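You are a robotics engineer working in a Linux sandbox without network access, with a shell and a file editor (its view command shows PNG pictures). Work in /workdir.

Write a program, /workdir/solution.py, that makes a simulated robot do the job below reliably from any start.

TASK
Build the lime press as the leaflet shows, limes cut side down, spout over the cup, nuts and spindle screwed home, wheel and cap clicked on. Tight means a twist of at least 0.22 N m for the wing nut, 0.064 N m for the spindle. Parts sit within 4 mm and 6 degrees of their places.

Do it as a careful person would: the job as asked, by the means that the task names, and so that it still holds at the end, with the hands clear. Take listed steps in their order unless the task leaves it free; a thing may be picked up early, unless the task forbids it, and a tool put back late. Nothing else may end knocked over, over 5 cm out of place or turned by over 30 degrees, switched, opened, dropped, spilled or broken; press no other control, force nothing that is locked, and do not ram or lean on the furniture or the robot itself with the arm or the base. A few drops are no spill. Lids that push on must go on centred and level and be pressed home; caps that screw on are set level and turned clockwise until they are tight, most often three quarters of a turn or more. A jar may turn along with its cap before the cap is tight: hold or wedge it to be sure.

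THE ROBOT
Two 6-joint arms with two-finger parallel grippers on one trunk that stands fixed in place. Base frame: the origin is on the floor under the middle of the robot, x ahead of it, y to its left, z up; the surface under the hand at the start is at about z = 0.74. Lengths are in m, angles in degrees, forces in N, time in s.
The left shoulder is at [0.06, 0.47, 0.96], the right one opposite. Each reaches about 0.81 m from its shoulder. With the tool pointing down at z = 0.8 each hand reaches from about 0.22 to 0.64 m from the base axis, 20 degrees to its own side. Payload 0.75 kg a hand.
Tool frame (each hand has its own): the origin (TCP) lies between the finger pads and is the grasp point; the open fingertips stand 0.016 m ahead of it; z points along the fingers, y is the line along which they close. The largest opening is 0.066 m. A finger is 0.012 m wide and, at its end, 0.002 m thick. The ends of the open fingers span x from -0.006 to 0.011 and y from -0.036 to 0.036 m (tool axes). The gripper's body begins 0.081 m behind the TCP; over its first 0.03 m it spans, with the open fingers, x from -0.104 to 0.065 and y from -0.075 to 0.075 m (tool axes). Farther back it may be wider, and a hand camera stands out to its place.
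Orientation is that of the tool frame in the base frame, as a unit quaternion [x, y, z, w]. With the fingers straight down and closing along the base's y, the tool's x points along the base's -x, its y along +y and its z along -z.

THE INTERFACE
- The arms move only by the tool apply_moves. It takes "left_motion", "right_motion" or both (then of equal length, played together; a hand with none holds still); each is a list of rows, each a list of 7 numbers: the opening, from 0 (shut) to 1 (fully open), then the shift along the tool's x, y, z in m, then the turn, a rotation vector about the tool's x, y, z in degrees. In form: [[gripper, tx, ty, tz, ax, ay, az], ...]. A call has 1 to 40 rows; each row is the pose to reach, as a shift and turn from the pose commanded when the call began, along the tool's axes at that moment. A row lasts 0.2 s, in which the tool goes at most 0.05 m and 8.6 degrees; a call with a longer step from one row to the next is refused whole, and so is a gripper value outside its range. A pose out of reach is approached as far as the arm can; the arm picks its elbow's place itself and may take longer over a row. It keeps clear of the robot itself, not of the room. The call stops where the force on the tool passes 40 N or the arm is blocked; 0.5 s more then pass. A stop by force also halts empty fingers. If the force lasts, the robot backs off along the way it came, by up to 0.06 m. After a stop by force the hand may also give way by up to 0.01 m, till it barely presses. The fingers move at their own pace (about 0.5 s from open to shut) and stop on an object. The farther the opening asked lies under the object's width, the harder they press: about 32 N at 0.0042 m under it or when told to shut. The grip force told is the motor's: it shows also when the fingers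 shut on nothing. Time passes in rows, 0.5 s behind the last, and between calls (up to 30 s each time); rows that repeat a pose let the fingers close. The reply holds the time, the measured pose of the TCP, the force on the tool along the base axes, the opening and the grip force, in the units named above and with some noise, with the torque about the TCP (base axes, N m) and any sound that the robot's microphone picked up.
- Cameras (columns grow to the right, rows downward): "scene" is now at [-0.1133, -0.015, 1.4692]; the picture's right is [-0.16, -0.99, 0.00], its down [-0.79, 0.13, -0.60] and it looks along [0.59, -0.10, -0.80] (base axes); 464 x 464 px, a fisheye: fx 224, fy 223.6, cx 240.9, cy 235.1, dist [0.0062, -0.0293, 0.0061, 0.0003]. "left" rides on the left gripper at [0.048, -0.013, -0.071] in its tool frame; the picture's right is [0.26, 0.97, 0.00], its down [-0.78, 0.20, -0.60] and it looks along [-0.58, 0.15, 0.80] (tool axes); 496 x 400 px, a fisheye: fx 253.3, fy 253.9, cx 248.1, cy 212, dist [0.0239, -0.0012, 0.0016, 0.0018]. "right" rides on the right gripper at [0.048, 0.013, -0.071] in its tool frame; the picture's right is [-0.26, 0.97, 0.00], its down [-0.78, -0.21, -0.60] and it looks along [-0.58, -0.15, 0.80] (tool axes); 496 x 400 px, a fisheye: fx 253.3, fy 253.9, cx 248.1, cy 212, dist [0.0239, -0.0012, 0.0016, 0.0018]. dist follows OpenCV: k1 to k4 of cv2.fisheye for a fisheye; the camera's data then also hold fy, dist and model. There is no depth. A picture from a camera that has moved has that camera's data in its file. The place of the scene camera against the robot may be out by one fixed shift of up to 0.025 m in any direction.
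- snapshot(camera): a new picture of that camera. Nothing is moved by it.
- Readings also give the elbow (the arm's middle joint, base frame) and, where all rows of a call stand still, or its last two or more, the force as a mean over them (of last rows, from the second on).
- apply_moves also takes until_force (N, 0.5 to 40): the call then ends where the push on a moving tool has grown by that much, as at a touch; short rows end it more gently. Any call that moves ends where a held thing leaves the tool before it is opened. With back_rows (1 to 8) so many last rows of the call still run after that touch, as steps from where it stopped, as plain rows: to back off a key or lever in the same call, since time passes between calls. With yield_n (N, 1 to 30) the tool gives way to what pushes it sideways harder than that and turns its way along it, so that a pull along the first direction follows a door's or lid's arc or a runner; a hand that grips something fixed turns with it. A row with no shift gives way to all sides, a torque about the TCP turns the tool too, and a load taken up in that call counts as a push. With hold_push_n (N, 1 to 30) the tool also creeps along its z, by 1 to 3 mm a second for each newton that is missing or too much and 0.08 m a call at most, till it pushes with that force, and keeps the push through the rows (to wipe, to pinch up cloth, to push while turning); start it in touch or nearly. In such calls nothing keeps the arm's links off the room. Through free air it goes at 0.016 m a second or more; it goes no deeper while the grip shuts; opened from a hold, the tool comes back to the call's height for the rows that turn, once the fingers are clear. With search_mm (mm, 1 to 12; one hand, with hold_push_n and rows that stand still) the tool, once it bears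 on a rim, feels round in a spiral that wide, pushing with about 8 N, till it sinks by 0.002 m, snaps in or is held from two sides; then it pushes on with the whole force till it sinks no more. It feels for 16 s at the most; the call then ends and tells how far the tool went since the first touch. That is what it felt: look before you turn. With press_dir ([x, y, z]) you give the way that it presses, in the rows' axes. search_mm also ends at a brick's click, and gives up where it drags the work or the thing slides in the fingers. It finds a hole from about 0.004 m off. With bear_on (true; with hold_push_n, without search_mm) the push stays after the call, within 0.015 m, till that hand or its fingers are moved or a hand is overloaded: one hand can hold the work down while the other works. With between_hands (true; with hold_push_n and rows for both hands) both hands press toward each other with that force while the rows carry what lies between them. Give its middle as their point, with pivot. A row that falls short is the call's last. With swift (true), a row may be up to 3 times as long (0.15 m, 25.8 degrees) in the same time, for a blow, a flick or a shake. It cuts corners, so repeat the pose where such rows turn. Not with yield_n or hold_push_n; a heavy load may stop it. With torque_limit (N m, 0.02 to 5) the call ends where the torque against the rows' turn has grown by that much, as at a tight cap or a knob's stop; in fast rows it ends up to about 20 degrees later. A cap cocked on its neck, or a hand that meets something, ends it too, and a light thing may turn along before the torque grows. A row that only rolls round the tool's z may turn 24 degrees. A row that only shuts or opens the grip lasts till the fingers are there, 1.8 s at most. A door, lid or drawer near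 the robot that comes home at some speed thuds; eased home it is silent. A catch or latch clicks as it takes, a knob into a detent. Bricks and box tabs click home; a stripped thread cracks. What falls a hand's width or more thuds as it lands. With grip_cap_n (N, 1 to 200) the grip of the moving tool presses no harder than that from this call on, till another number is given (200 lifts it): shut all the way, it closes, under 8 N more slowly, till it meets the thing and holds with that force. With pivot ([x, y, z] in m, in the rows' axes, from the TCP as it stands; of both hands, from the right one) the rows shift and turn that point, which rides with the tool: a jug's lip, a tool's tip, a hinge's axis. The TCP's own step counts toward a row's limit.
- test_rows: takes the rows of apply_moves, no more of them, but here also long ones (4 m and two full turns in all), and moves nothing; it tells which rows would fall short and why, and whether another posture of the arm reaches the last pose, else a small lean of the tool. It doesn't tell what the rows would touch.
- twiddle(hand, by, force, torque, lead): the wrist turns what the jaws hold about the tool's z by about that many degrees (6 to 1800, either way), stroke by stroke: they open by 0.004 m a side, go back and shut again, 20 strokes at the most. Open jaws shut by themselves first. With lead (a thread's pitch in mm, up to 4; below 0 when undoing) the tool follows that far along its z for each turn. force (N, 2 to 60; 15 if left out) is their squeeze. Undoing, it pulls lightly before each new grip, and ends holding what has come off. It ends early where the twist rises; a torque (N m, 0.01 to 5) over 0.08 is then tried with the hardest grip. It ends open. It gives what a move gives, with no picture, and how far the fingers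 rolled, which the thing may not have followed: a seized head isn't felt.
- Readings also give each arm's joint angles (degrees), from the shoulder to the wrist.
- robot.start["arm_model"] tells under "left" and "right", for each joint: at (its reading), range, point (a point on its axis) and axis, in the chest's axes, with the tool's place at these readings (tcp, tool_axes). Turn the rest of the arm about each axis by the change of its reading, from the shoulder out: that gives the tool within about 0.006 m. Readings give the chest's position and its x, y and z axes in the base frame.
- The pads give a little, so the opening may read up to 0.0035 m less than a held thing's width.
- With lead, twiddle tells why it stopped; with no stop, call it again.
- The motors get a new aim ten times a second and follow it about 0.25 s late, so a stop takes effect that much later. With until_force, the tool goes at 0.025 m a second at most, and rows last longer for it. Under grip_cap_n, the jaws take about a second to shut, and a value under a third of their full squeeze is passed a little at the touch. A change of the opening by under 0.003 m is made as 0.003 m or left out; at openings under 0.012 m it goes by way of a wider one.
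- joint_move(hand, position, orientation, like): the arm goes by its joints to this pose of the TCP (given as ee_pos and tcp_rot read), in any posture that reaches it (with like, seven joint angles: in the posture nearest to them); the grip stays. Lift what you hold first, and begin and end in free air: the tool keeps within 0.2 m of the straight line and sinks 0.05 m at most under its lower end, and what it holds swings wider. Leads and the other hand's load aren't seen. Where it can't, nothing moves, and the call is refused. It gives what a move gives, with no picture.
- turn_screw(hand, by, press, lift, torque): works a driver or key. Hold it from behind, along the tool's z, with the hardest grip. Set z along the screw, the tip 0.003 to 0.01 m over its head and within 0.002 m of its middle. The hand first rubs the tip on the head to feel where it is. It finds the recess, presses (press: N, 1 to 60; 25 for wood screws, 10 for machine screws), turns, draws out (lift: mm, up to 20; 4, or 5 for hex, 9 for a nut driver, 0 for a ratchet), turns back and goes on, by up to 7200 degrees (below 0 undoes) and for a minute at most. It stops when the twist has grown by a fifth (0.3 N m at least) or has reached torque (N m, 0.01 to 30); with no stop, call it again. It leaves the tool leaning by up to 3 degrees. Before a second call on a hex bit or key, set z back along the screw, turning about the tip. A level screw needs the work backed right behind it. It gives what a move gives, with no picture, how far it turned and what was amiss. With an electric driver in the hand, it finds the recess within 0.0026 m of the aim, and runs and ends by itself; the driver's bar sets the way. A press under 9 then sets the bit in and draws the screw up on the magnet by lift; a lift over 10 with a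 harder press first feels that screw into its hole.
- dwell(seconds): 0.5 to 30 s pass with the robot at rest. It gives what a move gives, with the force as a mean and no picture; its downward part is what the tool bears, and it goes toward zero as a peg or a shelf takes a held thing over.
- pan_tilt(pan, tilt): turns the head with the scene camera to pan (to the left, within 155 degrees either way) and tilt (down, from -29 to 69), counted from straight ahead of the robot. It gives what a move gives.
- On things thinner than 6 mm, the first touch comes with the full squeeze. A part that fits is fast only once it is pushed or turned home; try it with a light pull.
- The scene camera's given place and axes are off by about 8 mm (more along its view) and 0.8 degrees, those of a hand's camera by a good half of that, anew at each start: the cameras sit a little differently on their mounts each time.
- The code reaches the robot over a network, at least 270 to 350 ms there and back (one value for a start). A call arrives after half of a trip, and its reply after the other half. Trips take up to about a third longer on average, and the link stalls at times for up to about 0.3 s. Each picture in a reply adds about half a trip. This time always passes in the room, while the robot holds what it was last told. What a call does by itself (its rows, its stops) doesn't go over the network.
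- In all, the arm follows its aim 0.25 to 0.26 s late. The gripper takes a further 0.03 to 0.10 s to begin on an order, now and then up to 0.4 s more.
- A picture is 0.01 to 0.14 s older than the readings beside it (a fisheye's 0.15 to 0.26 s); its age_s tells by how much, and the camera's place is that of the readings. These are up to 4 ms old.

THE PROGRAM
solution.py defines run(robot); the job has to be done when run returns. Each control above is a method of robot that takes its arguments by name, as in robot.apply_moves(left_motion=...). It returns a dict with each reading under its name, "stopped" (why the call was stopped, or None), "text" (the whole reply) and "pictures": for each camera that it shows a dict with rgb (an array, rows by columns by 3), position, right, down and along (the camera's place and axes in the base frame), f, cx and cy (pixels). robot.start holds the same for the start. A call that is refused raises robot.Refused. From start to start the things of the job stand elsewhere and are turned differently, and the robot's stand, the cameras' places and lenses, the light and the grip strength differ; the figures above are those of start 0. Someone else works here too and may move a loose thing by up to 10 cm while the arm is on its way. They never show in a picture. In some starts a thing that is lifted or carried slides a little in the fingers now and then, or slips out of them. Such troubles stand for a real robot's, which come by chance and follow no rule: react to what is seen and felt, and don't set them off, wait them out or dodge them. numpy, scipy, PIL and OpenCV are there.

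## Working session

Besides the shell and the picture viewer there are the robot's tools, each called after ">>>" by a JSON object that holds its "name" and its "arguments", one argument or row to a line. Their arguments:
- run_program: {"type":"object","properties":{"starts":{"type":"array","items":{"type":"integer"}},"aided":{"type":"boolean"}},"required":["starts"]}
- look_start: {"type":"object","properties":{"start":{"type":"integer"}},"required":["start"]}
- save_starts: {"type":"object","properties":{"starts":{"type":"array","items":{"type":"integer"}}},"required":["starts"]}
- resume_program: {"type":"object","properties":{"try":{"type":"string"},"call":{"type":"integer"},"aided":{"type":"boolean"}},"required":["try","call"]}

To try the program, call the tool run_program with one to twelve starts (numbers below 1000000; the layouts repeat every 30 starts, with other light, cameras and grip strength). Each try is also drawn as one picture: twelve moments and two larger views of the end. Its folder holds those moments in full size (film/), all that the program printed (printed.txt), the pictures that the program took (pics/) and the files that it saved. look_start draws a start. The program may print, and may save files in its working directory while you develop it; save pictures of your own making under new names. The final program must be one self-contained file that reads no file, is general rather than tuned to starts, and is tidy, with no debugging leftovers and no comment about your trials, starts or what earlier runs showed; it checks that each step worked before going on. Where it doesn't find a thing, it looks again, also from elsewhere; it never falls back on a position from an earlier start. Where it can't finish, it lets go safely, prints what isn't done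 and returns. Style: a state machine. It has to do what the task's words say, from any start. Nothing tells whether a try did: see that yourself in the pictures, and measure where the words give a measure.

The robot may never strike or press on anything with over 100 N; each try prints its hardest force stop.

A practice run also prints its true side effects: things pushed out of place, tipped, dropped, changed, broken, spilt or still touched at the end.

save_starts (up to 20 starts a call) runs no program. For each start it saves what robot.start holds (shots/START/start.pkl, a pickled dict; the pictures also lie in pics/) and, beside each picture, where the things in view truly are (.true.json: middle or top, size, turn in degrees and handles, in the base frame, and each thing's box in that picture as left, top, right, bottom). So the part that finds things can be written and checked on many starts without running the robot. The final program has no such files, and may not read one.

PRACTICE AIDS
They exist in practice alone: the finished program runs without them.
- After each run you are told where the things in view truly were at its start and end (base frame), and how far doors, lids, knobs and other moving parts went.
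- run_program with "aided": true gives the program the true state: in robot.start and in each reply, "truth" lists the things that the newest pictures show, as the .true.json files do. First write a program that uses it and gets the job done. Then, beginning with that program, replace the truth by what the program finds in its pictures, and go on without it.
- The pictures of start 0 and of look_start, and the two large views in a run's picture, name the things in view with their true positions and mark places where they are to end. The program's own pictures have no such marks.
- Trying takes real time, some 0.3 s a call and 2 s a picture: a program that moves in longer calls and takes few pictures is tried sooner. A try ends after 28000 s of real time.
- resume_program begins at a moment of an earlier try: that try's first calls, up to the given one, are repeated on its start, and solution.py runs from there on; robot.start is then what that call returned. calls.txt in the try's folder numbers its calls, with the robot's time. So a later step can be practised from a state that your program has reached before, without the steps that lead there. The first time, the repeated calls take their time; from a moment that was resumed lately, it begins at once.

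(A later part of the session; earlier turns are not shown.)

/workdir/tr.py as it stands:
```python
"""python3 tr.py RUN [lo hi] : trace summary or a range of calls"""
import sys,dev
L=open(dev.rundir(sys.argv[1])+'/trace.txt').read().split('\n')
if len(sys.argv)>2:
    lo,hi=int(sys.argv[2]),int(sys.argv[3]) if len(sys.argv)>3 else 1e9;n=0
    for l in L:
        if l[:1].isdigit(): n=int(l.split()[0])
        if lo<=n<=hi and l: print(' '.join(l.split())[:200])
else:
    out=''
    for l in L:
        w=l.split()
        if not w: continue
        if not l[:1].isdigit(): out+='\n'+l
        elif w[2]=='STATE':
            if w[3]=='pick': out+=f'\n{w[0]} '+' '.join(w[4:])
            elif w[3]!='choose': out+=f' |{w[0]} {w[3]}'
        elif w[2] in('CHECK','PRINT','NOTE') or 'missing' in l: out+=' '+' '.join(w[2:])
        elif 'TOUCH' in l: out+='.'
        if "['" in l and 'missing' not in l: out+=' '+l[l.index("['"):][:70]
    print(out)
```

```bash
cd /workdir && cat src/55_grasps.py && cat src/10_arm.py
```

```text
# ---------------------------------------------------------------- grasps and seats

PAD_MIDDLE, FINGER_END = 3.2, 16
SLIGHT = (0, -10, 10, -20, 20, -30, 30, -40, 40, 50)
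SIDEWAYS = tuple(sign * lean for lean in (50, 70, 90, 110, 130) for sign in (-1, 1))
ALL_ROUND = (0, -15, 15, -30, 30, -40, 40, -60, 60, *SIDEWAYS)


@dataclass(eq=False)
class Grasp:
    """The tool's pose in a part's frame, the width between the pads, the cost of using the grasp at all and the
    cost of seating the part with it."""
    tool: np.ndarray
    width: float
    cost: float
    seating: float


def pinches(at, width, depth, leans, seating=30, yaws=(0,), cost=0.0, roll=0):
    """Grasps about a point of a part (mm), the fingertips a depth beyond it; the part can be seated with those
    that lean no more than the given angle."""
    return [Grasp(pose(axes=turn(Z, yaw * DEG))
                  @ pose(np.array(at) * MM, turn(Y, roll * DEG) @ turn(Z, np.sign(roll) * np.pi / 2)
                         @ pointing_down(0, lean * DEG))
                  @ pose(np.array([-PAD_MIDDLE, 0, depth - FINGER_END]) * MM),
                  width * MM, cost, (lean / 25) ** 2 if abs(lean) <= seating else np.inf)
            for lean in leans for yaw in yaws]


def wall_pinches(radius, height, width, depth, yaws):
    return [grasp for side in (1, -1) for grasp in pinches(
        (0, side * radius, height), width, depth, SLIGHT, yaws=[yaw - side * 90 for yaw in yaws])]


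def end_pinches(height, depth):
    """Grasps of a lying part by its two end faces."""
    flipped = pose(axes=turn(Z, np.pi))
    grasps = pinches((0, 0, height / 2), height, depth, (0, -20, 20, -40, 40), -1, cost=1, roll=90)
    return grasps + [Grasp(grasp.tool @ pose((PAD_MIDDLE * MM, 0, 0)) @ flipped @ pose((-PAD_MIDDLE * MM, 0, 0)),
                           grasp.width, grasp.cost, np.inf) for grasp in grasps]


GRASPS = {
    "cup": pinches((0, 0, 32), 50.5, 6, ALL_ROUND),
    "strainer": pinches((0, 0, 18), 55, 5.5, SLIGHT),
    "pan": wall_pinches(75, 22, 2, 9, range(40, 321, 20)),
    "ring": wall_pinches(57.5, 41, 3.5, 10, [0]),
    "sieve": pinches((0, 0, 16), 10.6, 8, SLIGHT),
    "lime": pinches((0, 0, 7), 44, 3, (0, -12, 12, -25, 25, -38, 38, 50)),
    "plate": pinches((0, 0, 27), 23, 9, SLIGHT),
    "sleeve": (pinches((0, 0, 39), 17.8, 8, SLIGHT, 10) + pinches((0, 0, 36), 17.8, 4, ALL_ROUND[5:], -1)
               + pinches((0, 0, 14), 17.8, 4, SIDEWAYS, -1) + end_pinches(50, 6)),
    "crossbar": pinches((0, 0, 9), 30, 6, SLIGHT, 10),
    "washer": pinches((0, 0, 1.5), 21.2, 1.5, SLIGHT[:7], 10),
    "nut": (pinches((0, 0, 6.5), 16.9, 4.5, SLIGHT[:7], 0, [90]) + pinches((0, 0, 16), 39, 4, ALL_ROUND, -1)
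            + end_pinches(11.3, 5)),
    "spindle": (pinches((0, 0, 77), 9.2, 8, [0]) + pinches((0, 0, 53.5), 28, 5, ALL_ROUND[3:], 50)
                + pinches((0, 0, 76), 9.2, 5, SIDEWAYS, -1, cost=1.5)
                + pinches((0, 0, 30), 13.8, 5, SIDEWAYS, -1, cost=1) + pinches((0, 0, 12), 13.8, 4, SIDEWAYS, -1, cost=2)),
    "wheel": pinches((0, 0, 8), 55.8, 5, SLIGHT, 10),
    "cap": pinches((0, 0, 9), 17.6, 5, ALL_ROUND, 10),
}


def symmetries(name):
    """The turns of a part's frame that leave the part as it is."""
    count = {"base": 1, "pan": 1, "crossbar": 2, "nut": 2}.get(name, 24)
    return pose(axes=turn(Z, np.arange(count) * 2 * np.pi / count))


@dataclass(eq=False)
class Seat:
    """Where a part belongs (mm, in the base's frame), how far above that it begins to go in, how far above that
    it is let go, and the part that it goes into, if that isn't the base."""
    name: str
    place: tuple
    entry: float
    release: float = 0
    guide: str = None

    def on(self, base):
        return base.frame @ pose(np.array(self.place) * MM)


POSTS = (-POST_SPAN, POST_SPAN)
SEATS = [Seat("cup", (CUP_AHEAD, 0, 15), 4), Seat("strainer", (CUP_AHEAD, 0, 44), 11, guide="cup"),
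         Seat("pan", (0, 0, 66), 6), Seat("ring", (0, 0, 75), 8, guide="pan"),
         Seat("sieve", (0, 0, 75), 50, guide="ring"),
         *[Seat("lime", turn(Z, yaw * DEG) @ (29.5, 0, 77), 4, 3, "ring") for yaw in (0, 120, 240)],
         Seat("plate", (0, 0, 102.6), 23, guide="ring"), *[Seat("sleeve", (0, y, 112), 83) for y in POSTS],
         Seat("crossbar", (0, 0, 162), 33), *[Seat("washer", (0, y, 178), 17, 2) for y in POSTS],
         *[Seat("nut", (0, y, 181), 14, 10) for y in POSTS],
         Seat("spindle", (0, 0, 140), 42, 36, "crossbar"), Seat("wheel", (0, 0, 201), 27, guide="spindle"),
         Seat("cap", (0, 0, 217), 11, guide="spindle")]


# ---------------------------------------------------------------- arms

UPPER_ARM = np.array([0.05955, 0, 0.3])
FOREARM = 0.3
HAND = 0.1997
FULL_OPENING = 0.066
JOINT_LOW = np.array([-120, -100, 22, -130, 6, -170]) * DEG
JOINT_HIGH = np.array([120, 68, 172, 130, 122, 170]) * DEG
WRIST_REACH = 0.585


def chain(shoulder, q):
    """Elbow, wrist, joint axes and tool pose for joint angles q (..., 6)."""
    q = np.moveaxis(np.asarray(q), -1, 0)
    waist = turn(Z, q[0])
    elbow = shoulder + waist @ turn(Y, q[1]) @ UPPER_ARM
    fore = waist @ turn(Y, q[1] + q[2])
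    wrist = elbow + FOREARM * fore[..., 2]
    rolled = fore @ turn(Z, q[3])
    tool = rolled @ turn(Y, q[4]) @ turn(Z, q[5])
    axes = np.stack([waist[..., 2], waist[..., 1], waist[..., 1],
                     fore[..., 2], rolled[..., 1], tool[..., 2]], -2)
    return elbow, wrist, axes, pose(wrist + HAND * tool[..., 2], tool)


def joints_for(shoulder, tool):
    """Joint angles for tool poses, with the elbow up and the wrist bent down; NaN where they are out of reach."""
    wrist = tool[..., :3, 3] - HAND * tool[..., :3, 2] - shoulder
    upper, bend = length(UPPER_ARM), np.arctan2(UPPER_ARM[0], UPPER_ARM[2])
    cosine = (length(wrist) ** 2 - upper ** 2 - FOREARM ** 2) / (2 * upper * FOREARM)
    fold = np.arccos(np.where(np.abs(cosine) <= 1, cosine, np.nan))
    waist = bearing(wrist)
    lift = (np.arctan2(length(wrist[..., :2]), wrist[..., 2]) - bend
            - np.arctan2(FOREARM * np.sin(fold), upper + FOREARM * np.cos(fold)))
    m = np.swapaxes(turn(Z, waist) @ turn(Y, lift + fold + bend), -1, -2) @ tool[..., :3, :3]
    return np.stack([waist, lift, fold + bend, np.arctan2(m[..., 1, 2], m[..., 0, 2]),
                     np.arccos(np.clip(m[..., 2, 2], -1, 1)), np.arctan2(m[..., 2, 1], -m[..., 2, 0])], -1)


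def joint_margin(q):
    """Angle left to the nearest joint limit, the stretched elbow or the straight wrist."""
    return np.nan_to_num(np.minimum(q - JOINT_LOW, JOINT_HIGH - q).min(-1), nan=-1)


def jacobian(shoulder, q):
    elbow, wrist, axes, tool = chain(shoulder, q)
    pivots = np.array([shoulder, shoulder, elbow, wrist, wrist, wrist])
    return np.hstack([np.cross(axes, tool[:3, 3] - pivots), axes]).T


def weight_torques(shoulder, q):
    """Rough torque of the arm's own weight about each joint."""
    elbow, wrist, axes, tool = chain(shoulder, q)
    hand = wrist + 0.1 * tool[..., :3, 2]
    at_wrist = 6.0 * (hand - wrist)
    at_elbow = 6.0 * (hand - elbow) + 4.4 * (wrist - elbow)
    at_shoulder = at_elbow + 17.0 * (elbow - shoulder)
    levers = np.stack([at_shoulder, at_shoulder, at_elbow, at_wrist, at_wrist, at_wrist], -2)
    return (axes * np.cross(levers, -Z)).sum(-1)


class Arm:
    """One arm. Poses are true ones: the motors' offsets and their friction are allowed for."""

    def __init__(self, robot, side):
        self.robot, self.side = robot, side
        self.sign = 1 if side == "left" else -1
        self.shoulder = np.array(robot.start["chest position"]) + [0.06, 0.47 * self.sign, 0]
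        self.reading_signs = np.array([-self.sign, 1, 1, -self.sign, 1, -self.sign])
        self.offset, self.sag = np.zeros(6), np.zeros(6)
        self.take_reading(robot.start)
        picture = robot.start["pictures"][side]
        self.mount = inverse(self.tool) @ given_camera(picture)
        self.aim = self.motor.copy()
        self.wanted = self.motor.copy()
        self.heading = np.zeros(6)
        self.learnt_lag = np.zeros((2, 6))
        self.grip = 1.0

    def take_reading(self, reply):
        """Merges the joint, elbow and tool readings into the motors' angles."""
        self.reply = reply
        read = {name: np.array(reply[f"{self.side}_{name}"])
                for name in ("joint angles", "ee_pos", "tcp_rot", "elbow", "opening", "grip_force", "contact_force")}
        q = np.delete(read["joint angles"], 2) * DEG * self.reading_signs
        elbow, _, axes, tool = chain(self.shoulder, q)
        spin = rotation_vector(Rotation.from_quat(read["tcp_rot"]).as_matrix() @ tool[:3, :3].T)
        elbow_slope = np.cross(axes, elbow - self.shoulder).T * [1, 1, 0, 0, 0, 0]
        slope = np.vstack([jacobian(self.shoulder, q), elbow_slope, np.eye(6)])
        miss = np.concatenate([read["ee_pos"] - tool[:3, 3], spin, read["elbow"] - elbow, np.zeros(6)])
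        noise = np.repeat([0.1 * MM, 0.05 * DEG, 0.2 * MM, 0.04 * DEG, 0.04 * DEG], 3)
        self.motor = q + np.linalg.lstsq(slope / noise[:, None], miss / noise, rcond=None)[0]
        self.opening, self.squeeze = float(read["opening"]), float(read["grip_force"])
        self.force = read["contact_force"]

    def true_angles(self, motor):
        return motor + self.offset + self.sag * weight_torques(self.shoulder, motor)

    def motor_angles(self, q):
        return q - self.offset - self.sag * weight_torques(self.shoulder, q - self.offset)

    def tool_at(self, q):
        return chain(self.shoulder, q)[3]

    @property
    def q(self):
        return self.true_angles(self.motor)

    @property
    def tool(self):
        return self.tool_at(self.q)

    def solve(self, tool):
        return joints_for(self.shoulder, tool)

    def lag(self, motor, heading):
        """How far the joints stay from their aim after moving the given way."""
        load = weight_torques(self.shoulder, motor)
        bias = np.array([0, 0.35 + 0.105 * load[1], 0.12 * load[2], 0.05, 0.12, 0]) * DEG
        width = np.array([0.15, 0.55 + 0.02 * load[1], 0.45, 0.2, 0.25, 0.15]) * DEG
        return bias + self.learnt_lag[0] - heading * (width + self.learnt_lag[1])

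    def send(self, aims, **options):
        """Plays motor aims as rows; returns why the robot stopped, or None."""
        tools = self.tool_at(np.array([self.aim, *aims]))
        steps = np.concatenate([between(a, b, 0.048, 8.4 * DEG) for a, b in zip(tools, tools[1:])])
        start = tools[0]
        for first in range(0, len(steps), 40):
            chunk = steps[first:first + 40]
            self.take_reading(self.robot.apply_moves(**{f"{self.side}_motion": self.rows(start, chunk)}, **options))
            start = chunk[-1]
            if self.reply["stopped"]:
                self.lose_aim()
                return self.reply["stopped"]
        self.aim = aims[-1]
        return None

    def rows(self, start, tools):
        steps = inverse(start) @ tools
        turns = rotation_vector(steps[:, :3, :3]) / DEG
        return np.column_stack([np.full(len(steps), self.grip), steps[:, :3, 3], turns]).tolist()

    def lose_aim(self):
        """After a stop the robot aims at about where it is."""
        self.wanted = self.motor.copy()
        self.heading = np.zeros(6)
        self.aim = self.motor - self.lag(self.motor, self.heading)

    def aims_for(self, path):
        """Motor aims that make the joints pass through the true angles of a path."""
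        aims = []
        for motor in self.motor_angles(np.asarray(path)):
            self.heading = np.clip(self.heading + (motor - self.wanted) / (0.05 * DEG), -1, 1)
            self.wanted = motor
            aims.append(motor - self.lag(motor, self.heading))
        return aims

    def follow(self, path, rest=1, free=True, **options):
        """Moves through true joint angles. In free air the lag at the end is learnt."""
        aims = self.aims_for(path)
        stopped = self.send(aims + aims[-1:] * rest, **options)
        if free and rest and not stopped:
            self.learn_lag()
        return stopped

    def learn_lag(self):
        miss = np.clip(self.motor - self.wanted, -0.6 * DEG, 0.6 * DEG)
        self.learnt_lag += [0.3 * miss, -0.05 * miss * self.heading]
        self.learnt_lag = np.clip(self.learnt_lag, [[-1.5 * DEG], [-0.15 * DEG]], [[1.5 * DEG], [0.4 * DEG]])
        self.wanted = self.motor.copy()

    def line(self, goal, step=0.02):
        """True joint angles along the straight way to a tool pose."""
        path = self.solve(between(self.tool_at(self.true_angles(self.wanted)), goal, step))
        if joint_margin(path).min() < -3 * DEG:
            raise Failed(f"the {self.side} arm can't reach")
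        return path

    def jump(self, q):
        """Goes by the joints to true angles; afterwards the aim is known exactly."""
        self.wanted = self.motor_angles(q)
        self.heading = np.zeros(6)
        aim = self.wanted - self.lag(self.wanted, self.heading)
        tool = self.tool_at(aim)
        like = np.insert(aim * self.reading_signs / DEG, 2, 0)
        self.take_reading(self.robot.joint_move(
            hand=self.side, position=tool[:3, 3].tolist(),
            orientation=Rotation.from_matrix(tool[:3, :3]).as_quat().tolist(), like=like.tolist()))
        self.aim, self.wanted = aim, self.motor.copy()

    def set_opening(self, width, rest=2, **options):
        self.grip = float(np.clip(width / FULL_OPENING, 0, 1))
        self.send([self.aim] * rest, **options)

    def look(self):
        return View(self.robot.snapshot(camera=self.side)["pictures"][self.side], self)
```

```bash
cd /workdir && cat src/40_fit.py src/16_parts.py && python3 tr.py 020 133 152
```

```text
# ---------------------------------------------------------------- fitting shapes to pictures

def hidden_by(things, eye, points):
    hidden = np.zeros(len(points), bool)
    for thing in things:
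        back = inverse(thing.frame)
        hidden |= thing.kind.hides(carry(back, eye), carry(back, points))
    return hidden


def seen_edges(shape, frame, view, blockers=(), most=260):
    """Where a placed shape's edges show: their points, pixels and normals in the picture."""
    eye = carry(inverse(frame), view.eye)
    local, steps = shape.outline(eye)
    points = carry(frame, local)
    pixels = view.pixels(points)
    along = view.pixels(carry(frame, local + 0.1 * steps)) - pixels
    run = np.cumsum(10 * length(along) * view.shows(pixels))
    kept = np.diff(np.floor(run / max(1.5, run.max(initial=0) / most / 1.3)), prepend=0) > 0
    kept[kept] = ~shape.hides(eye, local[kept])
    kept[kept] = ~hidden_by(blockers, view.eye, points[kept])
    return points[kept], pixels[kept], unit(along[kept])[:, ::-1] * [-1, 1]


class Probe:
    """The edges that views should show of a placed shape, and how they shift with a small move of it."""

    def __init__(self, shape, frame, views, blockers, most=260):
        self.frame, self.pivot, self.scans, slopes = frame, carry(frame, shape.middle), [], [np.zeros((0, 6))]
        for view in views:
            points, pixels, normals = seen_edges(shape, frame, view, blockers, most)
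            if len(points):
                shift = ((view.pixels(points + 1e-4 * np.eye(3)[:, None]) - pixels) * normals).sum(-1).T / 1e-4
                slopes.append(np.hstack([shift, np.cross(points - self.pivot, shift)]))
                self.scans.append((view, pixels, normals))
        self.slope = np.concatenate(slopes)

    def strength(self, offsets):
        return np.concatenate([view.edge_strength(pixels, normals, offsets) for view, pixels, normals in self.scans])

    def moved(self, step):
        return pose(self.pivot) @ twist(step) @ pose(-self.pivot) @ self.frame

    def best_move(self, spread, tries=1200):
        """Of many random moves within a spread (6 x n), the one that puts the most edges on edges, and its merit."""
        draws = np.random.default_rng(0).uniform(-1, 1, (spread.shape[1], tries))
        draws[:, 0] = 0
        shifts = (self.slope @ spread).astype(np.float32) @ draws.astype(np.float32)
        reach = float(np.clip(np.percentile(np.abs(shifts[:, :50]).max(1), 90), 2, 60))
        strength = self.strength(np.linspace(-reach, reach, 2 * int(reach) + 21)).astype(np.float32)
        count = strength.shape[1]
        strength = cv2.GaussianBlur(strength, (0, 1), count / 30) - cv2.GaussianBlur(strength, (0, 1), count / 8)
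        index = np.clip((shifts / reach + 1) * (count - 1) / 2 + 0.5, 0, count - 1).astype(np.int32)
        merit = np.take_along_axis(strength, index, 1).sum(0) / (len(index) + 15)
        return spread @ draws[:, merit.argmax()], merit.max()

    def refined(self, spread, gone):
        """The move onto the nearest edges and their agreement with it; gone is the move made so far."""
        offsets = np.arange(-3, 3.01, 0.2)
        strength = self.strength(offsets)
        peaks = np.where((strength >= np.roll(strength, 1, 1)) & (strength > np.roll(strength, -1, 1)), strength, 0)
        peaks[:, [0, -1]] = 0
        slope, x = self.slope @ spread, np.zeros(spread.shape[1])
        made = np.linalg.lstsq(spread, gone, rcond=None)[0]
        for window in (1.5, 1.2, 1.0, 0.8, 0.7, 0.7):
            votes = peaks * np.exp(-0.5 * ((offsets - (slope @ x)[:, None]) / window) ** 2)
            weighted = slope.T * votes.max(1) ** 2
            x = np.linalg.solve(weighted @ slope + 2 * np.eye(len(x)), weighted @ offsets[votes.argmax(1)] - 2 * made)
        return spread @ x, votes.max(1)


def freedom(shift, lift, tilt, spin):
    """How far a thing may be from where it is thought: sideways and up in mm, tilted and spun in degrees."""
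    return np.diag([shift * MM, shift * MM, lift * MM, tilt * DEG, tilt * DEG, spin * DEG])


def fit_pose(shape, frame, views, spread, blockers=(), search=(1, 0.4, 0.15)):
    """Moves a placed shape, within a spread, onto the views' edges; gives its frame and a score from 0 to 1."""
    gone, agreement = np.zeros(6), [0]
    for share in (*search, None, None):
        probe = Probe(shape, frame, views, blockers, 260 if share is None else 120)
        if len(probe.slope) < 12:
            return frame, 0.0
        if share is None:
            step, agreement = probe.refined(spread, gone)
        else:
            step, _ = probe.best_move(spread * share)
        frame, gone = probe.moved(step), gone + step
    return frame, float(np.sum(agreement) / (len(agreement) + 15))


# ---------------------------------------------------------------- the parts, in mm, each as it stands when built in

POST_SPAN, CUP_AHEAD = 93.8, 111.5
WING = [(8.0, 1.5), (17.9, 8.2), (19.6, 16.9), (15.7, 23.0), (11.1, 21.0), (8.0, 12.0)]
FLAT = np.array([[0, 0, 1.0], [1, 0, 0], [0, 1, 0]])

BASE_OUTLINE = [(-65.6, -112.4), (35, -112.4), (149.6, -39.4), (149.6, 39.4), (35, 112.4), (-65.6, 112.4)]
DOME = [(22.4 * abs(np.cos(a)) ** 0.92, 25.6 * np.sin(a) ** 0.92) for a in np.linspace(0, np.pi / 2, 12)]
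SPOUT = [block((75, 102.5), ys, zs) for ys, zs in (((-13.7, 13.7), (6.5, 9)), ((-13.7, -11.4), (9, 23)),
                                                   ((11.4, 13.7), (9, 23)))]


class Kind(Shape):
    """A kind of thing: its colour, the height of its plainest outline, the sweep of turns in which it looks
    different when upright, and the other ways it may lie, each as a tilt and a spin about its axis."""

    def __init__(self, colour, level, sweep, *lofts, rests=(), spacing=2.5):
        super().__init__(*lofts, spacing=spacing * MM)
        self.colour, self.level, self.sweep = colour, level * MM, sweep * DEG
        self.rests = [turn(Y, tilt * DEG) @ turn(Z, spin * DEG) for tilt, spin in ((0, 0), *rests)]

    def resting(self, axes, place, support=TABLE):
        """The frame with these axes that lies on a level support, its middle over a place."""
        middle = axes @ self.middle
        return pose((*(place[:2] - middle[:2]), support - (self.corners @ axes[2]).min()), axes)


KINDS = {
    "base": Kind("green", 16, 360, slab(rounded(BASE_OUTLINE, 25), 5, 12.3),
                 lathe([(0, 15), (46.8, 15), (46.8, 72), (41, 72), (41, 66), (0, 66)]),
                 tube(24.5, 29, 15, 19, (CUP_AHEAD, 0, 0)), block((0, 5), (0, 5), (0, 5)),
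                 *[lathe([(0, 15), (8.65, 15), (8.65, 112), (3.75, 112), (3.75, 195), (0, 195)], (0, y, 0))
                   for y in (-POST_SPAN, POST_SPAN)], spacing=3),
    "leaflet": Kind("paper", 8, 70, slab([(0, 0), (195, 0), (135, 265), (1, 4)], -210, 210, turn(X, np.pi / 2)),
                    spacing=5),
    "rack": Kind("wood", 8, 360, block((-55, 55), (-140, 140), (0, 8)), tube(7.5, 15.5, 8, 40, (24, 110, 0)),
                 *[lathe([(0, 8), (3.2, 8), (3.2, 22), (0, 22)], (25, y, 0)) for y in (0, 50)],
                 *[block((-46, -6), (y - 4, y + 4), (8, 16)) for y in (-18, -60)], spacing=3),
    "board": Kind("white", 8, 180, block((-38, 38), (-95, 95), (0, 8)), spacing=3),
    "pan": Kind("steel", 28, 0, lathe([(0, 0), (40, 0), (40, 6.5), (76, 6.5), (76, 28), (74, 28), (74, 9), (0, 9)]),
                *SPOUT, spacing=3),
    "ring": Kind("steel", 50, 0, tube(55.7, 59.2, 0, 50), spacing=3),
    "plate": Kind("green", 4, 0, lathe([(0, 0), (53.6, 0), (53.6, 5.5), (15.7, 5.8), (11.8, 12), (11.3, 39), (0, 39)])),
    "sieve": Kind("brass", 4, 0, lathe([(0, 0), (53.8, 0), (53.8, 2), (5.3, 2), (5.3, 24), (0, 24)])),
    "crossbar": Kind("green", 16, 180, block((-15, 15), (-110, 110), (0, 16)), tube(7.6, 14.1, 16, 19.7),
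                     *[tube(4.69, 4.7, 16, 16.01, (0, y, 0)) for y in (-POST_SPAN, POST_SPAN)]),
    "lime": Kind("lime", 8, 0, lathe([(0, 0), *DOME]), spacing=2),
    "wheel": Kind("black", 16, 0, tube(20.9, 27.9, 1, 14.5), tube(5.4, 11, 0, 16), spacing=2),
    "strainer": Kind("black", 28, 0, lathe([(15, 0), (16, 0), (21, 11), (27.5, 11), (27.5, 23), (26, 23),
                                            (26, 12.3), (20.2, 12.3), (15, 0)]), spacing=2),
    "cup": Kind("steel", 40, 0, lathe([(0, 0), (22.8, 0), (25.8, 40), (24.8, 40), (21.8, 1.5), (0, 1.5)]), spacing=2),
    "cap": Kind("red", 16, 0, lathe([(5.2, 0), (8.8, 0), (8.8, 13.3), (5, 17.8), (0, 17.8)]), spacing=1),
    "sleeve": Kind("brass", 50, 0, tube(4.4, 8.9, 0, 50), rests=[(90, 0)], spacing=1.5),
    "washer": Kind("steel", 16, 0, tube(4.4, 10.6, 0, 3), spacing=1),
    "spindle": Kind("steel", 16, 0, lathe([(0, 0), (3.6, 0), (6.9, 3.7), (6.9, 46), (14, 46), (14, 61), (4.6, 61),
                                           (4.6, 88), (0, 88)]), rests=[(85, 0)], spacing=1.5),
    "nut": Kind("steel", 16, 180, tube(4.3, 8.45, 0, 11.3), slab(WING, -1.7, 1.7, FLAT),
                slab(WING, -1.7, 1.7, turn(Z, np.pi) @ FLAT), rests=[(90, 0)], spacing=1),
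}
COUNTS = {"lime": 3, "sleeve": 2, "washer": 2, "nut": 2}
FIXTURES = ("leaflet", "rack", "board")


@dataclass(eq=False)
class Thing:
    name: str
    frame: np.ndarray
    score: float = 0.0
    seat: object = None

    @property
    def kind(self):
        return KINDS[self.name]

    @property
    def middle(self):
        return carry(self.frame, self.kind.middle)

    @property
    def points(self):
        return carry(self.frame, self.kind.points)
133 295s fit base [131, 133] 0.55 [-0.1 -0.1 -0.2] [-0.1 -0.1 -0.1] 0.1s
133 295s fit strainer [131, 133] 0.45 [-0.5 1.4 0.7] [ 0.4 -1.2 0. ] 0.1s
133 295s CHECK strainer [ 0.8 1.3 -0.7] [-0.4 -1.2 -0. ] True
133 295s STATE choose
133 295s STATE pick left pan seat w2 lean0
134 309s l 21 [571.3 530.2 810.5] err [ 0. 1. -1.2] [-0.1 0. 0.1] F [2.2 0. 2.9] op65.6
135 309s fit pan [135] 0.33 [ 0. -0. -1.6] [-0.7 1.3 -0.5] 0.1s
136 311s l 3 [583.1 502.7 795.5] err [ 1.7 -1.7 0.6] [ 0.1 -0.2 0.2] F [-9.3 -0.3 2.5] op16.7
137 311s fit pan [135, 137] 0.34 [ 0.2 -0.2 2.8] [ 1.8 -1.2 1.7] 0.1s
138 314s l 4 [584.7 503.4 789.7] err [-1.1 -1. 0.9] [-0.1 0.1 0.2] F [-10.6 -1.6 2.6] op16.7
139 315s l 2 [584.7 503.4 786.7] err [ 1.1 -0.6 1.2] [ 0.2 0.3 -0.2] F [10.6 1.3 -2.4] op16.7
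140 316s l 1 [584.7 503.4 786.7] err [0.6 0.8 0.8] [-0.2 0.1 -0. ] F [ 7.4 1.6 -2.3] op16.7
141 317s l 1 [584.7 503.4 786.7] err [-0.1 0.3 0.6] [-0.1 -0. 0.1] F [ 2.4 -0.1 -3.9] op16.7
142 320s l 8 [584.7 503.4 772.1] err [ 1.1 0.3 -0.8] [ 0. -0. 0.1] F [ 0. -0.3 2.9] op16.7
143 321s l 2 [584.7 503.4 769.6] err [ 0.3 -0.1 -0.8] [ 0.1 -0.1 -0.2] F [-10.5 -0.6 2.2] op16.7
144 323s l 2 TOUCH [584.7 503.4 767.1] err [-0.3 0.4 0. ] [-0.1 -0.1 0.3] F [-11.7 -1.6 2.4] op16.7
145 324s l open 0.0 -> 2.4 sq32 moved [-0.7 -0.3 -0.1]
146 327s l 4 [584.7 503.4 797.1] err [0.7 1.6 5.8] [-0.4 0.5 0.2] F [ 3.3 0.1 -8.5] op2.4
147 327s fit HELD pan [147] 0.34 [-2.2 1.1 0.1] [-1.3 0.2 -1.3] 0.1s
147 327s STATE insert left pan seat w2 lean0
148 336s l 34 [506.2 182.5 867.9] err [-2. -0. -1.8] [0.2 0.1 0.3] F [ 2. -0.9 0.8] op2.4
149 336s fit HELD pan [149] 0.31 [ 0.1 -0.1 0.3] [ 2.6 -0.7 -1. ] 0.1s
149 336s fit base [149] 0.29 [-0.3 -1.7 -1.2] [-0. 0. 0.1] 0.0s
150 338s l 4 [532.5 173.7 853.9] err [ 0.9 -0.5 1.5] [ 0. -0.2 -0.2] F [-11.4 7.7 -1.6] op2.4
151 338s fit HELD pan [151] 0.31 [ 0.2 -0.2 0.3] [ 0.4 0.2 -0.2] 0.1s
151 338s fit base [149, 151] 0.00 [0. 0. 0.] [0. 0. 0.] 0.0s
151 338s PRINT insert: the base isn't where it should be
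151 338s PRINT clock 338.3 calls 151 cpu 95
```

```bash
cd /workdir && python3 fitview.py 020 149,151 base 0.4; cat fitview.py; ls runs/020_start0/pics | tail -5
```

```text
"""python3 fitview.py RUN n1,n2,.. [name] [width_m] : pictures with fitted overlay (fit whose last view is n)"""
import sys,pickle,cv2,numpy as np,off,press as P
from dev import rundir,snaps
def fits(run):
    f=open(rundir(run)+'/fits.pkl','rb');out=[]
    while True:
        try: out.append(pickle.load(f))
        except EOFError: return out
class A: pass
def view(run,rec,S=None):
    n,frame,tool,op,side,mount=rec;S=S or {s['n']:s for s in snaps(run)};s=S[n]
    pic=dict(s['c']);pic['rgb']=cv2.imread(s['file'])[...,::-1];v=P.View(pic);v.frame=frame;v.tool=tool;v.opening=op;a=A();a.mount=mount;a.side=side;v.arm=a;v.n=n;return v
if __name__=='__main__':
    run=sys.argv[1];F=fits(run);ims=[];name=sys.argv[3] if len(sys.argv)>3 else None;w=float(sys.argv[4]) if len(sys.argv)>4 else None
    plain=len(sys.argv)>5
    for n in map(int,sys.argv[2].split(',')):
        fs=[f for f in F if n in [v[0] for v in f['views']]];fs=[f for f in fs if f['views'][-1][0]==n] or fs
        last={}
        for f in fs: last[f['name'],f['held']]=f
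        v=view(run,next(r for r in fs[0]['views'] if r[0]==n));items=[(P.KINDS[f['name']],f['frame']) for f in last.values()]
        c=[P.carry(f['frame'],P.KINDS[f['name']].middle) for f in last.values() if f['name']==name]
        ims.append(off.overlay(v,items,c[0] if c else None,w,size=500))
        if plain: ims.append(off.overlay(v,[],c[0] if c else None,w,size=500))
    off.tile(ims,3 if not plain else 4)
177_left.png
179_left.json
179_left.png
181_left.json
181_left.png
```

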